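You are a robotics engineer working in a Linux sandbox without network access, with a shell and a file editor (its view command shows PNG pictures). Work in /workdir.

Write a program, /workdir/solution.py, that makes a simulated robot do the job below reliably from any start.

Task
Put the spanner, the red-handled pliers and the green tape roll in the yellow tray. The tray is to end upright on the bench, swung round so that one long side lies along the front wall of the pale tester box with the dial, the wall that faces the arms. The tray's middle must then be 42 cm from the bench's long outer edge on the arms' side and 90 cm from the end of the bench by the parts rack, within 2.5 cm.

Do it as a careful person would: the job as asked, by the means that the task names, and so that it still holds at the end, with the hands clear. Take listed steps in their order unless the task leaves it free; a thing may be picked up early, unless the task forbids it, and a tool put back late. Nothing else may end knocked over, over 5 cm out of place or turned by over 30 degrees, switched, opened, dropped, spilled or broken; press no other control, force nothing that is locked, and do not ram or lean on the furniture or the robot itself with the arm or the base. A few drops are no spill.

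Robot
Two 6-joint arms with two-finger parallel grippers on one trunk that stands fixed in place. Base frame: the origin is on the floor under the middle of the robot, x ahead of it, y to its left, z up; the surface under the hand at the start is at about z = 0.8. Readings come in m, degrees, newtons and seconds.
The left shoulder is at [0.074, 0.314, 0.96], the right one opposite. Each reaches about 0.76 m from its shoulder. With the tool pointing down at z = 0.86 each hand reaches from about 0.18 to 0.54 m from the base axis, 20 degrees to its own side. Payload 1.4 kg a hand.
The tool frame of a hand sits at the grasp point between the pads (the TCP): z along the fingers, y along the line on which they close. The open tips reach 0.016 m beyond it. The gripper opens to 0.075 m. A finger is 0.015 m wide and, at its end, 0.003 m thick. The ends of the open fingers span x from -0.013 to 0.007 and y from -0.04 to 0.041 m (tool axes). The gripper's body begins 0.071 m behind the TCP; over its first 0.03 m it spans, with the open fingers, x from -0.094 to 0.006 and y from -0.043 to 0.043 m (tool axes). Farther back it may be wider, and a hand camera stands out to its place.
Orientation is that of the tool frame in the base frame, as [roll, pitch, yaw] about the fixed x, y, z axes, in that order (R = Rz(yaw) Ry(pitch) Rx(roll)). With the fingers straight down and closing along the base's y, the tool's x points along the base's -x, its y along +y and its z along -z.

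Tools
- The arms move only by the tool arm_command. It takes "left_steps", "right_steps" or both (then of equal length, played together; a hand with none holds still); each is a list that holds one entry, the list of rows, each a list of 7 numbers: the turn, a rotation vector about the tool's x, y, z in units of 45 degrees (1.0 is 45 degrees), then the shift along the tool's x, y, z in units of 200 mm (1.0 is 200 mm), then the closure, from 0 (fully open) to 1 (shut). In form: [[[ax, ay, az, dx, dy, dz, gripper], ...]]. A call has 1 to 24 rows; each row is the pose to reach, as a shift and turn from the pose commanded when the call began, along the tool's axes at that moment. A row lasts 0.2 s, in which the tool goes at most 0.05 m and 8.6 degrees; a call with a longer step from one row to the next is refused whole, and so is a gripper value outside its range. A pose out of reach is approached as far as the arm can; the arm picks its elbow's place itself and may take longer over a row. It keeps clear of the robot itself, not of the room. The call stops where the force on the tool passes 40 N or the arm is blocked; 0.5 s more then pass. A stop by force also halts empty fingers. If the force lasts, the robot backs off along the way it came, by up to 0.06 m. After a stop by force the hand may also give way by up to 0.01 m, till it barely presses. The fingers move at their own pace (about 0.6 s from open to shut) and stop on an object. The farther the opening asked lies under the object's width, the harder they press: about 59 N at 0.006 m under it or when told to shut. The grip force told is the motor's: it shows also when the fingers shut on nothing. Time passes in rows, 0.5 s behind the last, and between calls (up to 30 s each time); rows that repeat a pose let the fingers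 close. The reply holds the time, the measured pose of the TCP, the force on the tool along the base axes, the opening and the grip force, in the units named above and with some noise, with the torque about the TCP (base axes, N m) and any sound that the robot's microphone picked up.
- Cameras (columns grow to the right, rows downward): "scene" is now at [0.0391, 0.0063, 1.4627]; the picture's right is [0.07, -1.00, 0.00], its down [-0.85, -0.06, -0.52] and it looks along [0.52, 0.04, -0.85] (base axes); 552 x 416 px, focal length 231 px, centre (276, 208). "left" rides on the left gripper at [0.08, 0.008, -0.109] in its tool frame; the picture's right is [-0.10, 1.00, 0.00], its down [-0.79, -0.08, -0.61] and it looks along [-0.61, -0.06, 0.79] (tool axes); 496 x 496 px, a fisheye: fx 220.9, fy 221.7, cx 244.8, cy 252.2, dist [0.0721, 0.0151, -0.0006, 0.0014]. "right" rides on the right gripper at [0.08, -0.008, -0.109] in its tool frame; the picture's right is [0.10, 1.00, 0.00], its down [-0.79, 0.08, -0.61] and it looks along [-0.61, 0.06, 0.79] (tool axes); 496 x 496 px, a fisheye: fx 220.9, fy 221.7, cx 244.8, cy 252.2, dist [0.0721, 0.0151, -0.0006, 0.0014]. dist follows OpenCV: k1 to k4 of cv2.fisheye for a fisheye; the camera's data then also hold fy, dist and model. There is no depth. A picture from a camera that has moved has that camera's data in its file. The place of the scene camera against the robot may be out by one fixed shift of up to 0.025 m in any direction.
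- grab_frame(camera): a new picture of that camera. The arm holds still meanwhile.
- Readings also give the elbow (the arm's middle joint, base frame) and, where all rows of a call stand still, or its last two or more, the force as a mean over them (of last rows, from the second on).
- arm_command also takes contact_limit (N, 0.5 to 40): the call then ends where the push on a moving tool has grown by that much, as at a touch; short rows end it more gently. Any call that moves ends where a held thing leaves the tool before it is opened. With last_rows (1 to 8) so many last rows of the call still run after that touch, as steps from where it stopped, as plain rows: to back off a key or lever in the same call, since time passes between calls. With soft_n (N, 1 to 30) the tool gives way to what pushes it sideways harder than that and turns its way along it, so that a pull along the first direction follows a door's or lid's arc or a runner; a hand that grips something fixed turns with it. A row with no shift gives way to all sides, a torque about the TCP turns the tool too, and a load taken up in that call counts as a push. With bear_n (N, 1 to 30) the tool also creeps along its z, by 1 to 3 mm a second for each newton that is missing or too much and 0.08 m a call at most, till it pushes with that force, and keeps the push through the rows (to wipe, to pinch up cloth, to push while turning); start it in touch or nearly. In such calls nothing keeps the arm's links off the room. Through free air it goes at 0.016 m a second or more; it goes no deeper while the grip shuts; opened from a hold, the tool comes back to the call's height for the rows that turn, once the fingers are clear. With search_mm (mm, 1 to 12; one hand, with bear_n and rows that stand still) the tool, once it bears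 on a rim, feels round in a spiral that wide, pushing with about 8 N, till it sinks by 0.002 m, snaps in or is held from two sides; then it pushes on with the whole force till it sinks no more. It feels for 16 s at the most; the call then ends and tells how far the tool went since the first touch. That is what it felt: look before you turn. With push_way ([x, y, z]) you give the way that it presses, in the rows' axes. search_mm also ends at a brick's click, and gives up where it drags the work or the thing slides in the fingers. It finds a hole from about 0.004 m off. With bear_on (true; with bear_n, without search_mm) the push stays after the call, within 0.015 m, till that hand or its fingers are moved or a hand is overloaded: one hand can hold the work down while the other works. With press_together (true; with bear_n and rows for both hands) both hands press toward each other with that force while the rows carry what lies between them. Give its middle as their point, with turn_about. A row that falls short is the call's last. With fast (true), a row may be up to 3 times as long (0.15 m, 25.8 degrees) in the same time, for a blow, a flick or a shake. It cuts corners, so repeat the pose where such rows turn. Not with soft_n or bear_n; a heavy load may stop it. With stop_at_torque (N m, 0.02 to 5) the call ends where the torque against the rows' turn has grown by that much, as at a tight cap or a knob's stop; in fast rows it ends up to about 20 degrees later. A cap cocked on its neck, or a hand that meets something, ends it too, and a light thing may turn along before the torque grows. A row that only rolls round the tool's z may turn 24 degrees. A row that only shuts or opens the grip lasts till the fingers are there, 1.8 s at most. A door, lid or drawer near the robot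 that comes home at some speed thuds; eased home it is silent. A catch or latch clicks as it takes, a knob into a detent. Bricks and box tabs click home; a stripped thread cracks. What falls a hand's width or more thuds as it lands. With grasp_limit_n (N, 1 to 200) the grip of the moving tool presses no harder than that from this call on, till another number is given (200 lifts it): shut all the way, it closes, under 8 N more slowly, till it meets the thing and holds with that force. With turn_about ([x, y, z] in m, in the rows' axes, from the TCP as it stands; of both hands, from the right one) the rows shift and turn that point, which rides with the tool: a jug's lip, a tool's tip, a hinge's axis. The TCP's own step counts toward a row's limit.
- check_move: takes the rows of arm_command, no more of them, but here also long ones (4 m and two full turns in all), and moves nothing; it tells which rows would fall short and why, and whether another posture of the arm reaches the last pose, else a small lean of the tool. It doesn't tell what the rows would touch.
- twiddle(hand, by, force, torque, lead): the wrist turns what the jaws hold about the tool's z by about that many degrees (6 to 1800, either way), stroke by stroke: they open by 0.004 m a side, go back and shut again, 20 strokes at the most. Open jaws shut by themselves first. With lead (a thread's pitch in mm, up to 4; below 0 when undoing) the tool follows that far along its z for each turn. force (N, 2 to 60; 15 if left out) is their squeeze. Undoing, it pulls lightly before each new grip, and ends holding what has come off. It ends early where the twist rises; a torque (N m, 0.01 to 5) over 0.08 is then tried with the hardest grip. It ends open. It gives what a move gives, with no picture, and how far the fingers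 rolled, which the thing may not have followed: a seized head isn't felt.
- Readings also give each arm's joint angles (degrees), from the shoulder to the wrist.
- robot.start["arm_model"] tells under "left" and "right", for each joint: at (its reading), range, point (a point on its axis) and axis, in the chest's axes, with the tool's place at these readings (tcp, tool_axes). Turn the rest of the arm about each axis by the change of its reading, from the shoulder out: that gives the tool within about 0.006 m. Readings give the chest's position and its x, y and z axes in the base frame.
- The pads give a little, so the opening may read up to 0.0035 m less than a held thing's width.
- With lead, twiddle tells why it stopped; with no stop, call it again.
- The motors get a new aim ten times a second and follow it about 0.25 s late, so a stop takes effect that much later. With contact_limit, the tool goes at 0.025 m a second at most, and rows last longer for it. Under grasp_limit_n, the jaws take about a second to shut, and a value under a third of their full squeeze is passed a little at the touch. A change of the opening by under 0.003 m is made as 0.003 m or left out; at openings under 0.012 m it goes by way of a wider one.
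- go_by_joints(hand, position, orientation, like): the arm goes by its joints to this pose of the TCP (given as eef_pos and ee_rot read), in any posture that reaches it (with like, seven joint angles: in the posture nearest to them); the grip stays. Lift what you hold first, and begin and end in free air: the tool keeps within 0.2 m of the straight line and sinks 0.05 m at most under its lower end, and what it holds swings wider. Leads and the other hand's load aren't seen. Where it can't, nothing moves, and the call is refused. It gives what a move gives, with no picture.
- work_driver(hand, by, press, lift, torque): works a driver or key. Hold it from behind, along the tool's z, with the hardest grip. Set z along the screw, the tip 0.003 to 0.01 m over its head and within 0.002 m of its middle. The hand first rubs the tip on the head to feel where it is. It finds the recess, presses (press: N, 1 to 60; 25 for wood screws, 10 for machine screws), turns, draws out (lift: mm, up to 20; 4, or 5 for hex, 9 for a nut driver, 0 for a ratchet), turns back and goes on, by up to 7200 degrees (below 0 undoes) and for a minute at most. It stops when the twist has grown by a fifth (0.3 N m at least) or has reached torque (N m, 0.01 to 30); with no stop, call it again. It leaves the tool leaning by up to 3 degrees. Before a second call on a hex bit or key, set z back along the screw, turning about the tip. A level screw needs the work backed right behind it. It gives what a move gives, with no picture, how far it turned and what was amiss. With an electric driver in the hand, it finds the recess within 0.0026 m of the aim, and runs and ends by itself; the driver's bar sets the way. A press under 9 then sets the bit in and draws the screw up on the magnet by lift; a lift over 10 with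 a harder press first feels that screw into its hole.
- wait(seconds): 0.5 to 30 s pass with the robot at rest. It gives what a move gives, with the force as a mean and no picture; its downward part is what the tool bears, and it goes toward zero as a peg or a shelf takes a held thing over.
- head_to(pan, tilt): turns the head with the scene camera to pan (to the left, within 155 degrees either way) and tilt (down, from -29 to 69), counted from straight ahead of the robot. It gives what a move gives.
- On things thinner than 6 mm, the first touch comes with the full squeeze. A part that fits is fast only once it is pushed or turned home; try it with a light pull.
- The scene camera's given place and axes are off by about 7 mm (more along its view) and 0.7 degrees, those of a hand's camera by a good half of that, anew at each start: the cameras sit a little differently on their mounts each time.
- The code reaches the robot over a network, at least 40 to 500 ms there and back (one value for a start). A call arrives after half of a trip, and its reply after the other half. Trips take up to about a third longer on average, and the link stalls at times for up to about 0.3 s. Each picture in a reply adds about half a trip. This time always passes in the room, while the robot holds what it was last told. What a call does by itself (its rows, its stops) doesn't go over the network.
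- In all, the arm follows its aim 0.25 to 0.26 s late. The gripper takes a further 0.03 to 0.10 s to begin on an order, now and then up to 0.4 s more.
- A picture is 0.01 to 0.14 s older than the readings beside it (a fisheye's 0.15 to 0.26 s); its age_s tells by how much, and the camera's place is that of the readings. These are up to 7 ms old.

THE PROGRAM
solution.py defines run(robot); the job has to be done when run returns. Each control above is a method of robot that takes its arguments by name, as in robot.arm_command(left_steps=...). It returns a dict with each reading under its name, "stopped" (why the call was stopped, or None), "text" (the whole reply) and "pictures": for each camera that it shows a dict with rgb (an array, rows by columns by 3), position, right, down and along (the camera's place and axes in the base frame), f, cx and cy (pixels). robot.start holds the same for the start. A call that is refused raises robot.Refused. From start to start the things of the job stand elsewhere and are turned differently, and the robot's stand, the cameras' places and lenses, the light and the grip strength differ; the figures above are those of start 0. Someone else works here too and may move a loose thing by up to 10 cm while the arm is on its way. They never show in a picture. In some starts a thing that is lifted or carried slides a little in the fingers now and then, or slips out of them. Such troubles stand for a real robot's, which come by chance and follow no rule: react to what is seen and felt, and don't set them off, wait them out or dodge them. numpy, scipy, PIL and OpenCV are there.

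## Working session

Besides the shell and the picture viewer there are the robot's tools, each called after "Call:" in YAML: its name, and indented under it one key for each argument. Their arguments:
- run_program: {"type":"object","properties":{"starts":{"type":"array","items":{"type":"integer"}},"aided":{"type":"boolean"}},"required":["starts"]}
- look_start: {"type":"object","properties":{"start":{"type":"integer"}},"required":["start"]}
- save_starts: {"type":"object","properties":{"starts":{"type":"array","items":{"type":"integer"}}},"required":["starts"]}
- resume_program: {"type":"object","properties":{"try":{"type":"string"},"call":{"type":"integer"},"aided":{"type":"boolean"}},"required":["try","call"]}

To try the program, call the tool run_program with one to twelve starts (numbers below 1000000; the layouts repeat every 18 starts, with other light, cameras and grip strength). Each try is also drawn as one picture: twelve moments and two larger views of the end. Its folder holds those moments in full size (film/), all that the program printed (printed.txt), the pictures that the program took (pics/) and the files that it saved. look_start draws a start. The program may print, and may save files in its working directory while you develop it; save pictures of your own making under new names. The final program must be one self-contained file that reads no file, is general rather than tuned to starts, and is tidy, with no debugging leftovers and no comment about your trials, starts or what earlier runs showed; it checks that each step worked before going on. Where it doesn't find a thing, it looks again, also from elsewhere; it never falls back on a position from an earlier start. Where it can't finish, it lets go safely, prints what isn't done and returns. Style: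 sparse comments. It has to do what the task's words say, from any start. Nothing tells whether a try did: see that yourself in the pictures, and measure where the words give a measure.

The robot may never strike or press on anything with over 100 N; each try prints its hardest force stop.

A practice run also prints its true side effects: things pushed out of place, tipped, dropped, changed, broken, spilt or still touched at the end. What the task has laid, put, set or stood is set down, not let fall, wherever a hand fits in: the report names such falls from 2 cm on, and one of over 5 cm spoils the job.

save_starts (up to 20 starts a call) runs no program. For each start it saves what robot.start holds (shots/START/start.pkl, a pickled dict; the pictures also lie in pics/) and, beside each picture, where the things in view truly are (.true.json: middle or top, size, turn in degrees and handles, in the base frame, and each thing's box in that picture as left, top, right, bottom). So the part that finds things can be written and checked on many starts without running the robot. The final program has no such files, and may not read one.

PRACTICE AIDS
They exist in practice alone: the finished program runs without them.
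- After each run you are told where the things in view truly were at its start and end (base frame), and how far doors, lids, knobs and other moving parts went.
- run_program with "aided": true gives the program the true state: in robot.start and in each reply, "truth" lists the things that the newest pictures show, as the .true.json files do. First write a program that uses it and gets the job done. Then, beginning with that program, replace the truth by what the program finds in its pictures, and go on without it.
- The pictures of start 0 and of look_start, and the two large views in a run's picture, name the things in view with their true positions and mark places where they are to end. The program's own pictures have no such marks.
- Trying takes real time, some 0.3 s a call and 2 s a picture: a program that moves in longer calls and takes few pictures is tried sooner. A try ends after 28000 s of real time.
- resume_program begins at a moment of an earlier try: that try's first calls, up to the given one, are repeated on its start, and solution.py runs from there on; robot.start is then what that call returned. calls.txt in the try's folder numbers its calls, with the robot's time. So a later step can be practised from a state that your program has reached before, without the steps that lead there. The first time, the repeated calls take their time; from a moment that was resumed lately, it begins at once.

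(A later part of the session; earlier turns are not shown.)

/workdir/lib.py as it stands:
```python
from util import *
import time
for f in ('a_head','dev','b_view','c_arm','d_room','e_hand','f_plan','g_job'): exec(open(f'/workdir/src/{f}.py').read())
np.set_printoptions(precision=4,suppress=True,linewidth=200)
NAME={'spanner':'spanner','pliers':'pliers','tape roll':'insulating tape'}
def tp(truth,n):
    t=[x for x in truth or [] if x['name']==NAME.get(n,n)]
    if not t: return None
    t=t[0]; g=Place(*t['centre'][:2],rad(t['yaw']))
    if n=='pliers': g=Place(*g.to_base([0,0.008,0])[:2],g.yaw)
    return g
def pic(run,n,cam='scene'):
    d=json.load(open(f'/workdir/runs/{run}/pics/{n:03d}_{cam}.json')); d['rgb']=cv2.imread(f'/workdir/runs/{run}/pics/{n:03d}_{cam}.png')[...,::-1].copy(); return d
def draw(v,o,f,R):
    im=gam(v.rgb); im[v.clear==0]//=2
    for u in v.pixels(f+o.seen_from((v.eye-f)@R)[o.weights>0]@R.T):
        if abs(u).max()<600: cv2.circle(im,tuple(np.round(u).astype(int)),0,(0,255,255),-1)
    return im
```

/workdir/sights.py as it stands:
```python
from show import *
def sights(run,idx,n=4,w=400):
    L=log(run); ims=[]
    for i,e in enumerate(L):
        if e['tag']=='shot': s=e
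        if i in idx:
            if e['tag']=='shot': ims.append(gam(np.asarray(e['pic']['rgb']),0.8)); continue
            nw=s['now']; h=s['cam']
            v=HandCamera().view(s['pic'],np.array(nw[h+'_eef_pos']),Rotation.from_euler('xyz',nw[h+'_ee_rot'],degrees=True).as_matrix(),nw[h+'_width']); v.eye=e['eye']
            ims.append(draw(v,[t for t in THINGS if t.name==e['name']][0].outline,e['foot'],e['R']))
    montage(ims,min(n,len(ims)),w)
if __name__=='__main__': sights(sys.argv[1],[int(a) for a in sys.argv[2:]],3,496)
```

Call:
run_program:
  starts: [21,22,23,25,29,39,40,41,43,47]

```text
start 21: the program ran to its end; ended at 410 s after 155 calls; force stops 0; side effects: none; picture: runs/015_start21/film.png
truly, at the start (base frame, m): spanner middle [0.514, 0.352, 0.804], turned -99.0 degrees; parts tray middle [0.52, 0.02, 0.845], turned -65.0 degrees; pliers middle [0.375, 0.243, 0.808], turned -14.0 degrees; insulating tape middle [0.362, -0.286, 0.809], turned -102.0 degrees; bench end top [0.87, 0.27, 0.8], turned -90.0 degrees; long bolt middle [0.418, -0.347, 0.893], turned -86.0 degrees; tub at the bench end middle [0.59, -0.22, 0.821], turned -90.0 degrees; finished motor middle [0.375, -0.397, 0.875], turned -86.0 degrees; pump cord middle [0.525, -0.402, 1.021]; long bolt middle [0.325, -0.354, 0.893], turned -86.0 degrees; motor cover middle [0.375, -0.397, 0.996], turned -86.0 degrees; finished motor middle [0.373, -0.528, 0.875], turned -82.0 degrees; motor cover middle [0.373, -0.528, 0.996], turned -82.0 degrees; pump cord middle [0.554, -0.567, 0.987]; screw tub middle [0.611, -0.558, 0.817], turned -90.0 degrees; waiting motor's plug middle [0.782, -0.19, 0.812], turned -91.0 degrees
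truly, at the end (base frame, m): spanner middle [0.692, 0.025, 0.808], turned -122.0 degrees; parts tray middle [0.693, 0.014, 0.845], turned -90.0 degrees; pliers middle [0.694, -0.003, 0.815], turned -73.0 degrees; insulating tape middle [0.732, 0.044, 0.825], turned 52.0 degrees; motor cover middle [0.375, -0.397, 0.996], turned -86.0 degrees; long bolt middle [0.332, -0.447, 0.893], turned -86.0 degrees; long bolt middle [0.32, -0.488, 0.893], turned -82.0 degrees; long bolt middle [0.325, -0.354, 0.893], turned -86.0 degrees; motor cover middle [0.373, -0.528, 0.996], turned -82.0 degrees; long bolt middle [0.333, -0.581, 0.893], turned -82.0 degrees; finished motor middle [0.375, -0.397, 0.875], turned -86.0 degrees; long bolt middle [0.321, -0.604, 0.893], turned -93.0 degrees; long bolt middle [0.413, -0.475, 0.893], turned -82.0 degrees; finished motor middle [0.373, -0.528, 0.875], turned -82.0 degrees; long bolt middle [0.418, -0.347, 0.893], turned -86.0 degrees; motor cover middle [0.365, -0.653, 0.996], turned -93.0 degrees
truly, parts that move: test button slides from 0 (shut) to 4 (open) mm: -0 at the start, -0 to -0 on the way, -0 at the end

start 22: the simulator could not run this start; take another

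start 23: the program ran to its end; ended at 316 s after 138 calls; force stops 0; side effects: none; picture: runs/015_start23/film.png
truly, at the start (base frame, m): spanner middle [0.472, 0.439, 0.804], turned -129.0 degrees; parts tray middle [0.52, 0.02, 0.845], turned -65.0 degrees; pliers middle [0.466, 0.249, 0.808], turned -2.0 degrees; insulating tape middle [0.407, -0.224, 0.809], turned -56.0 degrees; bench end top [0.87, 0.27, 0.8], turned -90.0 degrees; long bolt middle [0.418, -0.347, 0.893], turned -86.0 degrees; tub at the bench end middle [0.59, -0.22, 0.821], turned -90.0 degrees; finished motor middle [0.375, -0.397, 0.875], turned -86.0 degrees; pump cord middle [0.525, -0.402, 1.021]; long bolt middle [0.325, -0.354, 0.893], turned -86.0 degrees; motor cover middle [0.375, -0.397, 0.996], turned -86.0 degrees; pump cord middle [0.554, -0.567, 0.987]; screw tub middle [0.611, -0.558, 0.817], turned -90.0 degrees; waiting motor's plug middle [0.782, -0.19, 0.812], turned -91.0 degrees; motor cover middle [0.67, 0.58, 0.854], turned -90.0 degrees; cord hank middle [0.626, -0.417, 1.262], turned -90.0 degrees
truly, at the end (base frame, m): spanner middle [0.681, 0.029, 0.808], turned -119.0 degrees; parts tray middle [0.691, 0.017, 0.845], turned -90.0 degrees; pliers middle [0.689, 0.0, 0.815], turned -71.0 degrees; insulating tape middle [0.707, 0.002, 0.83], turned -116.0 degrees; motor cover middle [0.375, -0.397, 0.996], turned -86.0 degrees; long bolt middle [0.32, -0.488, 0.893], turned -82.0 degrees; long bolt middle [0.332, -0.447, 0.893], turned -86.0 degrees; long bolt middle [0.325, -0.354, 0.893], turned -86.0 degrees; motor cover middle [0.373, -0.528, 0.996], turned -82.0 degrees; long bolt middle [0.333, -0.581, 0.893], turned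 -82.0 degrees; long bolt middle [0.321, -0.604, 0.893], turned -93.0 degrees; finished motor middle [0.375, -0.397, 0.875], turned -86.0 degrees; long bolt middle [0.413, -0.475, 0.893], turned -82.0 degrees; finished motor middle [0.373, -0.528, 0.875], turned -82.0 degrees; motor cover middle [0.365, -0.653, 0.996], turned -93.0 degrees; long bolt middle [0.418, -0.347, 0.893], turned -86.0 degrees
truly, parts that move: tester switch turns from 0 (shut) to 44 (open) degrees: -0 at the start, -0 to -0 on the way, -0 at the end; test button slides from 0 (shut) to 4 (open) mm: -0 at the start, -0 to -0 on the way, -0 at the end

start 25: the program ran to its end; ended at 344 s after 145 calls; force stops 0; side effects: none; picture: runs/015_start25/film.png
truly, at the start (base frame, m): spanner middle [0.441, 0.444, 0.804], turned 56.0 degrees; parts tray middle [0.47, 0.07, 0.845], turned -65.0 degrees; pliers middle [0.4, 0.311, 0.808], turned 171.0 degrees; insulating tape middle [0.319, -0.215, 0.809], turned 102.0 degrees; bench end top [0.82, 0.32, 0.8], turned -90.0 degrees; long bolt middle [0.393, -0.303, 0.893], turned -95.0 degrees; pump cord middle [0.488, -0.364, 1.019]; long bolt middle [0.386, -0.396, 0.893], turned -95.0 degrees; tub at the bench end middle [0.54, -0.17, 0.821], turned -90.0 degrees; finished motor middle [0.343, -0.346, 0.875], turned -95.0 degrees; motor cover middle [0.343, -0.346, 0.996], turned -95.0 degrees; long bolt middle [0.363, -0.425, 0.893], turned -82.0 degrees; long bolt middle [0.3, -0.295, 0.893], turned -95.0 degrees; long bolt middle [0.293, -0.388, 0.893], turned -95.0 degrees; screw tub middle [0.561, -0.508, 0.817], turned -90.0 degrees; pump cord middle [0.504, -0.517, 0.987]
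truly, at the end (base frame, m): spanner middle [0.63, 0.06, 0.808], turned -80.0 degrees; parts tray middle [0.647, 0.056, 0.845], turned -90.0 degrees; pliers middle [0.658, 0.041, 0.815], turned 69.0 degrees; insulating tape middle [0.655, 0.059, 0.832], turned -14.0 degrees; bench end top [0.82, 0.32, 0.8], turned -90.0 degrees; motor cover middle [0.323, -0.478, 0.996], turned -82.0 degrees; long bolt middle [0.27, -0.438, 0.893], turned -82.0 degrees; motor cover middle [0.343, -0.346, 0.996], turned -95.0 degrees; long bolt middle [0.293, -0.388, 0.893], turned -95.0 degrees; long bolt middle [0.283, -0.531, 0.893], turned -82.0 degrees; long bolt middle [0.271, -0.554, 0.893], turned -93.0 degrees; motor cover middle [0.315, -0.603, 0.996], turned -93.0 degrees; long bolt middle [0.3, -0.295, 0.893], turned -95.0 degrees; long bolt middle [0.363, -0.425, 0.893], turned -82.0 degrees; finished motor middle [0.323, -0.478, 0.875], turned -82.0 degrees; finished motor middle [0.343, -0.346, 0.875], turned -95.0 degrees
truly, parts that move: test button slides from 0 (shut) to 4 (open) mm: -0 at the start, -0 to -0 on the way, -0 at the end

start 29: the simulator could not run this start; take another

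start 39: the program ran to its end; ended at 342 s after 145 calls; force stops 0; side effects: none; picture: runs/015_start39/film.png
truly, at the start (base frame, m): spanner middle [0.514, 0.352, 0.804], turned -99.0 degrees; parts tray middle [0.52, 0.02, 0.845], turned -65.0 degrees; pliers middle [0.375, 0.243, 0.808], turned -14.0 degrees; insulating tape middle [0.362, -0.286, 0.809], turned -102.0 degrees; bench end top [0.87, 0.27, 0.8], turned -90.0 degrees; long bolt middle [0.418, -0.347, 0.893], turned -86.0 degrees; tub at the bench end middle [0.59, -0.22, 0.821], turned -90.0 degrees; finished motor middle [0.375, -0.397, 0.875], turned -86.0 degrees; pump cord middle [0.525, -0.402, 1.021]; long bolt middle [0.325, -0.354, 0.893], turned -86.0 degrees; motor cover middle [0.375, -0.397, 0.996], turned -86.0 degrees; long bolt middle [0.32, -0.488, 0.893], turned -82.0 degrees; finished motor middle [0.373, -0.528, 0.875], turned -82.0 degrees; motor cover middle [0.373, -0.528, 0.996], turned -82.0 degrees; pump cord middle [0.554, -0.567, 0.987]; screw tub middle [0.611, -0.558, 0.817], turned -90.0 degrees
truly, at the end (base frame, m): spanner middle [0.683, 0.02, 0.808], turned -119.0 degrees; parts tray middle [0.695, 0.008, 0.845], turned -90.0 degrees; pliers middle [0.699, -0.011, 0.814], turned -69.0 degrees; insulating tape middle [0.699, 0.053, 0.831], turned 60.0 degrees; motor cover middle [0.375, -0.397, 0.996], turned -86.0 degrees; long bolt middle [0.332, -0.447, 0.893], turned -86.0 degrees; long bolt middle [0.32, -0.488, 0.893], turned -82.0 degrees; long bolt middle [0.325, -0.354, 0.893], turned -86.0 degrees; motor cover middle [0.373, -0.528, 0.996], turned -82.0 degrees; long bolt middle [0.333, -0.581, 0.893], turned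 -82.0 degrees; finished motor middle [0.375, -0.397, 0.875], turned -86.0 degrees; long bolt middle [0.321, -0.604, 0.893], turned -93.0 degrees; long bolt middle [0.413, -0.475, 0.893], turned -82.0 degrees; finished motor middle [0.373, -0.528, 0.875], turned -82.0 degrees; long bolt middle [0.418, -0.347, 0.893], turned -86.0 degrees; motor cover middle [0.365, -0.653, 0.996], turned -93.0 degrees
truly, parts that move: tester switch turns from 0 (shut) to 44 (open) degrees: -0 at the start, -0 to -0 on the way, -0 at the end; test button slides from 0 (shut) to 4 (open) mm: -0 at the start, -0 to -0 on the way, -0 at the end

start 40: the simulator could not run this start; take another

start 41: the program ran to its end; ended at 1206 s after 483 calls; force stops 1, the hardest at 40 N; side effects: none; picture: runs/015_start41/film.png
truly, at the start (base frame, m): spanner middle [0.472, 0.439, 0.804], turned -129.0 degrees; parts tray middle [0.52, 0.02, 0.845], turned -65.0 degrees; pliers middle [0.466, 0.249, 0.808], turned -2.0 degrees; insulating tape middle [0.407, -0.224, 0.809], turned -56.0 degrees; bench end top [0.87, 0.27, 0.8], turned -90.0 degrees; long bolt middle [0.418, -0.347, 0.893], turned -86.0 degrees; tub at the bench end middle [0.59, -0.22, 0.821], turned -90.0 degrees; finished motor middle [0.375, -0.397, 0.875], turned -86.0 degrees; pump cord middle [0.525, -0.402, 1.021]; long bolt middle [0.325, -0.354, 0.893], turned -86.0 degrees; motor cover middle [0.375, -0.397, 0.996], turned -86.0 degrees; pump cord middle [0.554, -0.567, 0.987]; screw tub middle [0.611, -0.558, 0.817], turned -90.0 degrees; waiting motor's plug middle [0.782, -0.19, 0.812], turned -91.0 degrees; motor cover middle [0.67, 0.58, 0.854], turned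 -90.0 degrees; cord hank middle [0.626, -0.417, 1.262], turned -90.0 degrees
truly, at the end (base frame, m): spanner middle [0.736, -0.031, 0.808], turned -92.0 degrees; parts tray middle [0.698, 0.006, 0.845], turned 89.0 degrees; pliers middle [0.656, -0.145, 0.808], turned 177.0 degrees; insulating tape middle [0.71, -0.031, 0.817], turned -163.0 degrees; motor cover middle [0.375, -0.397, 0.996], turned -86.0 degrees; long bolt middle [0.32, -0.488, 0.893], turned -82.0 degrees; long bolt middle [0.332, -0.447, 0.893], turned -86.0 degrees; long bolt middle [0.325, -0.354, 0.893], turned -86.0 degrees; motor cover middle [0.373, -0.528, 0.996], turned -82.0 degrees; long bolt middle [0.333, -0.581, 0.893], turned -82.0 degrees; long bolt middle [0.321, -0.604, 0.893], turned -93.0 degrees; finished motor middle [0.375, -0.397, 0.875], turned -86.0 degrees; long bolt middle [0.413, -0.475, 0.893], turned -82.0 degrees; finished motor middle [0.373, -0.528, 0.875], turned -82.0 degrees; motor cover middle [0.365, -0.653, 0.996], turned -93.0 degrees; long bolt middle [0.418, -0.347, 0.893], turned -86.0 degrees
truly, parts that move: tester switch turns from 0 (shut) to 44 (open) degrees: -0 at the start, -0 to -0 on the way, -0 at the end; test button slides from 0 (shut) to 4 (open) mm: -0 at the start, -0 to -0 on the way, -0 at the end; meter needle turns from 0 (shut) to 182 (open) degrees: 0 at the start, 0 to 0 on the way, 0 at the end
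Setback: the fingers did not get down beside the pliers.
Setback: the fingers did not get down beside the pliers.
Setback: the fingers missed the pliers.
Setback: the fingers lost the pliers.
Setback: the pliers would not go down into the tray.
Setback: the tape roll would not go down into the tray.
Setback: the tape roll would not go down into the tray.
Setback: the tape roll would not go down into the tray.
Not done: putting the pliers in the tray.

start 43: the simulator could not run this start; take another

start 47: the simulator could not run this start; take another
```

View /workdir/runs/015_start41/film.png

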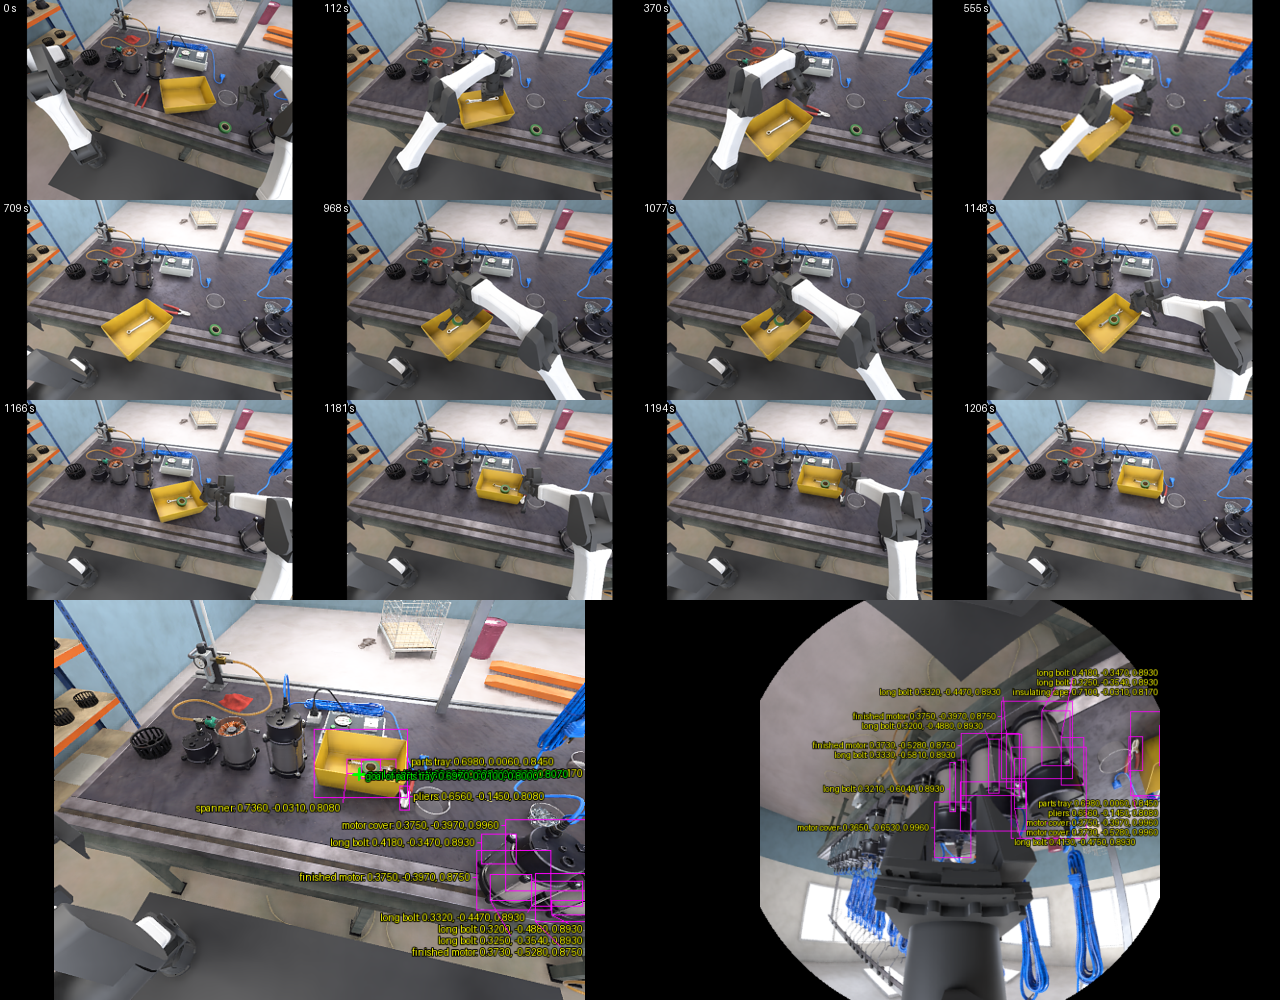

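```bash
cd /workdir && python3 show.py 015_start41 0 330 q | cut -c1-130 | grep -v "scene tape\|contents"
```

```text
8 scene pliers [0.468 0.270] 0 s0.82
9 scene spanner [0.482 0.454] -128 s0.88
19 align shift=[-0.007 -0.017 0.001] raw=[-0.000 -0.025 0.004]
23 scene pliers [0.462 0.252] 0 s0.82
24 scene spanner [0.474 0.436] -128 s0.89
25 GRASP left [0.472 0.433 0.816] (52 0 0) c0.3
29 sight#5 spanner [0.478 0.444 0.808] -130 s0.96 q0.95 e0.03
34 sight#6 spanner [0.474 0.448 0.804] -130 s0.92 q0.86 e0.03
37 sight#7 spanner [0.475 0.450 0.803] -130 s0.91 q0.86 e0.03
42 sight#8 spanner [0.474 0.450 0.797] -130 s0.69 q0.69 e0.12
46 RELEASE left [0.458 0.074 0.820] (-75 1 -1) c0.0
70 scene pliers [0.462 0.252] 0 s0.82
71 GRASP left [0.448 0.252 0.816] (0 0 0) c41.5
75 sight#13 pliers [0.473 0.251 0.796] -3 s0.95 q1.00 e0.03
79 sight#14 pliers [0.471 0.253 0.797] -3 s0.95 q0.97 e0.03
82 sight#15 pliers [0.470 0.255 0.798] -3 s0.95 q0.97 e0.03
85 trouble text=the fingers did not get down beside the pliers
92 scene pliers [0.462 0.252] 0 s0.71
98 GRASP left [0.457 0.253 0.819] (0 16 -7) c40.0
102 sight#18 pliers [0.475 0.256 0.802] -3 s0.95 q1.00 e0.03
106 sight#19 pliers [0.472 0.257 0.803] -3 s0.95 q0.96 e0.03
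110 trouble text=the fingers did not get down beside the pliers
117 scene pliers [0.462 0.252] 0 s0.68
123 GRASP left [0.444 0.250 0.821] (0 24 14) c50.3
127 sight#22 pliers [0.474 0.254 0.802] -3 s0.95 q0.98 e0.03
131 sight#23 pliers [0.472 0.255 0.804] -4 s0.94 q0.98 e0.03
136 sight#24 pliers [0.470 0.256 0.804] -4 s0.89 q0.88 e0.12
137 282s l n3 [0.494 0.205 0.858] (0 34 -3) w0.0033 F[3, -1, 3]  stopped in row 2 (left hand): the force on the tool passed i 
138 trouble text=the fingers missed the pliers
146 scene pliers [0.390 0.258] 172 s0.45
152 GRASP left [0.383 0.261 0.821] (-8 32 -14) c23.9
156 sight#27 pliers [0.367 0.261 0.802] 178 s0.64 q0.57 e0.03
157 sight#27 pliers [0.476 0.259 0.810] -0 s0.92 q0.99 e0.14
160 GRASP left [0.456 0.261 0.831] (0 40 -14) c51.5
164 sight#29 pliers [0.475 0.260 0.807] -1 s0.93 q0.95 e0.03
169 sight#30 pliers [0.476 0.261 0.807] -1 s0.90 q0.92 e0.03
176 sight#31 pliers [0.469 0.264 0.807] 1 s0.84 q0.71 e0.12
180 RELEASE left [0.427 0.064 0.824] (-112 40 -13) c4.8
186 trouble text=the fingers lost the pliers
193 scene pliers [0.494 0.064] 76 s0.66
198 GRASP left [0.492 0.054 0.816] (-104 0 0) c3.9
202 sight#35 pliers [0.502 0.094 0.797] 79 s0.65 q0.56 e0.03
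205 GRASP right [0.499 0.074 0.815] (79 40 7) c15.6
212 sight#37 pliers [0.499 0.118 0.800] 80 s0.63 q0.53 e0.03
213 sight#37 pliers [0.478 -0.000 0.801] -100 s0.86 q0.76 e0.14
216 GRASP left [0.479 0.005 0.818] (-100 16 0) c2.0
223 sight#39 pliers [0.483 -0.014 0.804] -102 s0.95 q0.95 e0.03
227 sight#40 pliers [0.482 -0.012 0.804] -101 s0.95 q0.94 e0.03
232 sight#41 pliers [0.481 -0.008 0.805] -100 s0.93 q0.97 e0.12
236 RELEASE left [0.316 0.151 0.821] (-12 17 2) c0.1
241 RELEASE left [0.317 0.149 0.821] (-15 17 2) c0.1
251 RELEASE left [0.317 0.149 0.821] (-15 17 2) c0.1
261 RELEASE left [0.317 0.149 0.821] (-15 17 2) c0.1
271 trouble text=the pliers would not go down into the tray
284 scene pliers [0.500 0.066] 76 s0.70
285 GRASP right [0.406 -0.231 0.816] (15 0 0) c0.0
289 sight#47 tape roll [0.406 -0.224 0.802] -6 s0.99 q1.00 e0.03
294 sight#48 tape roll [0.406 -0.223 0.801] 13 s0.99 q1.00 e0.03
298 sight#49 tape roll [0.406 -0.223 0.801] 0 s0.96 q0.91 e0.12
302 RELEASE right [0.324 0.169 0.820] (-33 -1 8) c0.4
306 tray [0.317 0.163 0.800] -35 s0.67 q0.49
307 RELEASE right [0.300 0.176 0.820] (-30 0 8) c0.2
311 tray [0.316 0.163 0.800] -35 s0.64 q0.49
318 RELEASE right [0.299 0.176 0.820] (-30 0 8) c0.2
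322 tray [0.315 0.164 0.800] -35 s0.63 q0.46
329 RELEASE right [0.298 0.177 0.820] (-30 0 8) c0.2
```

```bash
cd /workdir && python3 show.py 015_start41 4 22 | grep -E "tray|shot"; python3 show.py 015_start41 64 86 | cut -c1-120; echo ...;  python3 show.py 015_start41 132 146 | cut -c1-120; echo ...; python3 show.py 015_start41 170 192 | cut -c1-120; echo ...; python3 show.py 015_start41 236 252 | cut -c1-120; echo ...; python3 show.py 015_start41 302 318 | cut -c1-120; python3 sights.py 015_start41 68 75 82 136 176 191
```

```text
4 tray [0.473 0.084 0.803] 115 s0.96 q1.00
5 shot#1 scene
6 tray [0.473 0.083 0.800] 115 s0.95 q1.00
12 shot#2 left
15 shot#3 scene
16 tray [0.473 0.084 0.800] -65 s0.97 q1.00
17 tray [0.473 0.058 0.804] -66 s0.80 q0.87
20 shot#4 scene
21 tray [0.467 0.066 0.800] 115 s0.95 q1.00
64 contents seen=0.96 area=[30.200 0.000 0.000]
65 141s l n24 [0.178 0.403 1.078] (40 24 -1) w0.0285 F[1, -2, -2]   
66 144s l n7 [0.110 0.450 1.078] (71 23 -1) w0.0285 F[3, -1, -1]   
67 shot#12 scene
68 tray [0.467 0.066 0.800] 115 s0.95 q1.00
69 scene tape roll [0.408 -0.230] 0 s0.93
70 scene pliers [0.462 0.252] 0 s0.82
71 GRASP left [0.448 0.252 0.816] (0 0 0) c41.5
72 154s l n3 [0.108 0.450 1.078] (71 23 -1) w0.0751 F[2, 0, 0]   
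73 159s l n19 [0.447 0.251 0.927] (0 1 0) w0.0751 F[-11, 2, -2]   
74 shot#13 left
75 sight#13 pliers [0.473 0.251 0.796] -3 s0.95 q1.00 e0.03
76 165s l n14 [0.460 0.251 0.887] (-3 0 0) w0.0751 F[0, 0, 1] B  
77 166s l n5 [0.461 0.250 0.869] (-3 1 0) w0.0751 F[0, 0, 1]   
78 shot#14 left
79 sight#14 pliers [0.471 0.253 0.797] -3 s0.95 q0.97 e0.03
80 170s l n2 [0.458 0.252 0.865] (-3 0 -1) w0.0751 F[3, -1, 2]   
81 shot#15 left
82 sight#15 pliers [0.470 0.255 0.798] -3 s0.95 q0.97 e0.03
83 176s l n14 [0.457 0.253 0.856] (-4 0 0) w0.0751 F[4, -2, 5] B  
84 179s l n14 [0.456 0.253 0.856] (-4 1 0) w0.0751 F[2, -1, 6] B  
85 trouble text=the fingers did not get down beside the pliers
...
132 274s l n14 [0.456 0.252 0.844] (-3 25 14) w0.0751 F[1, 0, 3] B  
133 276s l n6 [0.457 0.252 0.836] (-4 25 13) w0.0751 F[0, -1, 2] B  
134 278s l n4 [0.457 0.252 0.833] (-4 25 13) w0.0751 F[0, -2, 6] B  
135 shot#24 left
136 sight#24 pliers [0.470 0.256 0.804] -4 s0.89 q0.88 e0.12
137 282s l n3 [0.494 0.205 0.858] (0 34 -3) w0.0033 F[3, -1, 3]  stopped in row 2 (left hand): the force on the tool pas
138 trouble text=the fingers missed the pliers
139 284s l n3 [0.480 0.228 0.851] (-3 31 6) w0.0333 F[-1, 0, 4]   
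140 286s l n7 [0.471 0.233 0.919] (-3 27 8) w0.0333 F[0, 1, -3]   
141 288s l n3 [0.481 0.228 0.949] (-3 29 8) w0.0333 F[-5, 2, -2]   
142 293s l n20 [0.116 0.452 1.079] (70 23 1) w0.0333 F[2, -1, 0]   
143 shot#25 scene
144 tray [0.436 0.078 0.800] 98 s0.91 q1.00
145 scene tape roll [0.408 -0.230] 0 s0.93
...
170 339s l n14 [0.459 0.259 0.867] (-2 41 -15) w0.0751 F[-3, 0, 3] B  
171 342s l n13 [0.457 0.260 0.854] (-1 40 -14) w0.0751 F[2, 0, 3] B  
172 345s l n8 [0.452 0.264 0.837] (0 39 -14) w0.0751 F[-1, -2, 2] B  
173 346s l n4 [0.452 0.264 0.832] (0 39 -13) w0.0747 F[-3, 0, 8] B  
174 348s l n4 [0.452 0.264 0.832] (0 39 -14) w0.0747 F[-1, -1, 7] B  
175 shot#31 left
176 sight#31 pliers [0.469 0.264 0.807] 1 s0.84 q0.71 e0.12
177 357s l n3 [0.454 0.265 0.833] (0 40 -13) w0.0500 F[-4, -1, 7]   
178 360s l n8 [0.436 0.276 0.900] (2 33 -10) w0.0496 F[6, 0, -5]   
179 361s l n4 [0.451 0.268 0.943] (2 33 -9) w0.0496 F[-4, 1, -8]   
180 RELEASE left [0.427 0.064 0.824] (-112 40 -13) c4.8
181 367s l n24 [0.445 0.075 0.991] (-106 40 1) w0.0022 F[5, 0, 0]   
182 369s l n2 [0.440 0.058 0.992] (-112 42 2) w0.0000 F[-10, 4, -4]   
183 370s l n3 [0.426 0.060 0.946] (-112 42 -4) w0.0000 F[2, 0, 1]   
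184 shot#32 scene
185 tray [0.318 0.163 0.800] -33 s0.66 q0.76
186 trouble text=the fingers lost the pliers
187 373s l n3 [0.425 0.061 0.946] (-112 42 -5) w0.0300 F[-6, 2, -1]   
188 378s l n24 [0.219 0.337 1.073] (13 23 0) w0.0300 F[0, -2, -2]   
189 382s l n12 [0.118 0.451 1.075] (69 24 0) w0.0300 F[2, -2, 0]   
190 shot#33 scene
191 tray [0.316 0.173 0.800] 142 s0.55 q0.55
...
236 RELEASE left [0.316 0.151 0.821] (-12 17 2) c0.1
237 486s l n19 [0.315 0.148 0.955] (-13 18 2) w0.0477 F[1, -1, -1]   
238 487s l n2 [0.316 0.150 0.944] (-12 17 2) w0.0477 F[-1, 0, 0]   
239 shot#42 scene
240 tray [0.318 0.161 0.800] -35 s0.68 q0.55
241 RELEASE left [0.317 0.149 0.821] (-15 17 2) c0.1
242 489s l n2 [0.317 0.151 0.948] (-14 17 3) w0.0477 F[-5, 2, -5]   
243 490s l n2 [0.318 0.149 0.944] (-15 17 2) w0.0477 F[-2, 2, -1]   
244 shot#43 scene
245 tray [0.318 0.161 0.800] -35 s0.69 q0.53
246 495s l n14 [0.318 0.147 0.903] (-15 17 2) w0.0477 F[3, 0, 0] B  
247 498s l n14 [0.317 0.149 0.866] (-15 17 2) w0.0477 F[-2, 0, 3] B  
248 502s l n14 [0.317 0.148 0.866] (-15 17 2) w0.0477 F[0, -2, 4] B  
249 504s l n6 [0.314 0.150 0.926] (-15 16 3) w0.0477 F[-1, 2, -5]   
250 505s l n2 [0.317 0.149 0.941] (-15 16 3) w0.0477 F[-4, 2, -5]   
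251 RELEASE left [0.317 0.149 0.821] (-15 17 2) c0.1
...
302 RELEASE right [0.324 0.169 0.820] (-33 -1 8) c0.4
303 616s r n18 [0.324 0.168 0.953] (-33 0 15) w0.0596 F[-7, -10, -4]   
304 617s r n2 [0.324 0.169 0.940] (-34 -1 15) w0.0596 F[1, 0, 0]   
305 shot#50 scene
306 tray [0.317 0.163 0.800] -35 s0.67 q0.49
307 RELEASE right [0.300 0.176 0.820] (-30 0 8) c0.2
308 620s r n2 [0.301 0.175 0.936] (-31 -1 14) w0.0596 F[-3, -6, -3]   
309 621s r n2 [0.300 0.176 0.944] (-30 -1 14) w0.0596 F[0, -2, -2]   
310 shot#51 scene
311 tray [0.316 0.163 0.800] -35 s0.64 q0.49
312 625s r n14 [0.298 0.175 0.912] (-29 -1 11) w0.0596 F[-6, -10, -2] B  
313 629s r n14 [0.298 0.175 0.869] (-30 -1 8) w0.0596 F[-4, -6, -1] B  
314 632s r n14 [0.299 0.177 0.861] (-30 -1 8) w0.0596 F[3, 5, 5] B  
315 636s r n13 [0.299 0.177 0.861] (-30 -1 8) w0.0596 F[3, 5, 6] B  
316 638s r n6 [0.299 0.175 0.915] (-30 0 12) w0.0596 F[6, 7, 0]   
317 639s r n3 [0.300 0.176 0.938] (-30 0 14) w0.0596 F[-3, -6, -4]   Traceback (most recent call last):
  File "/workdir/sights.py", line 12, in <module>
    if __name__=='__main__': sights(sys.argv[1],[int(a) for a in sys.argv[2:]],3,496)
                             ~~~~~~^^^^^^^^^^^^^^^^^^^^^^^^^^^^^^^^^^^^^^^^^^^^^^^^^^
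  File "/workdir/sights.py", line 9, in sights
    v=HandCamera().view(s['pic'],np.array(nw[h+'_eef_pos']),Rotation.from_euler('xyz',nw[h+'_ee_rot'],degrees=True).as_matrix(),nw[h+'_width']); v.eye=e['eye']
                                          ~~^^^^^^^^^^^^^^
KeyError: 'scene_eef_pos'
```

View /workdir/v/a.png

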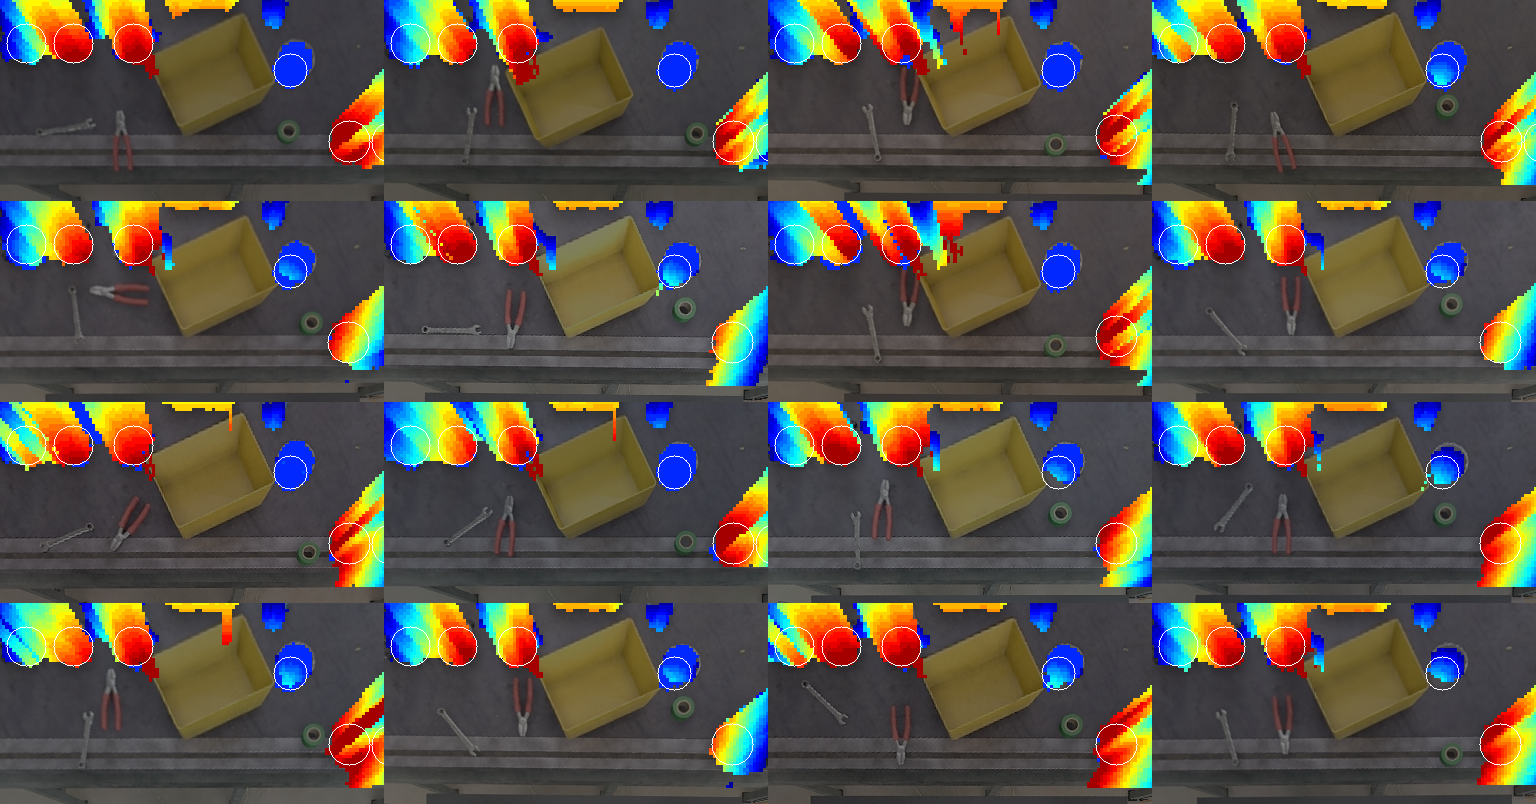

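```bash
cd /workdir && python3 sights.py 015_start41 67 82 136 176 190 244
```

```text
(no output)
```

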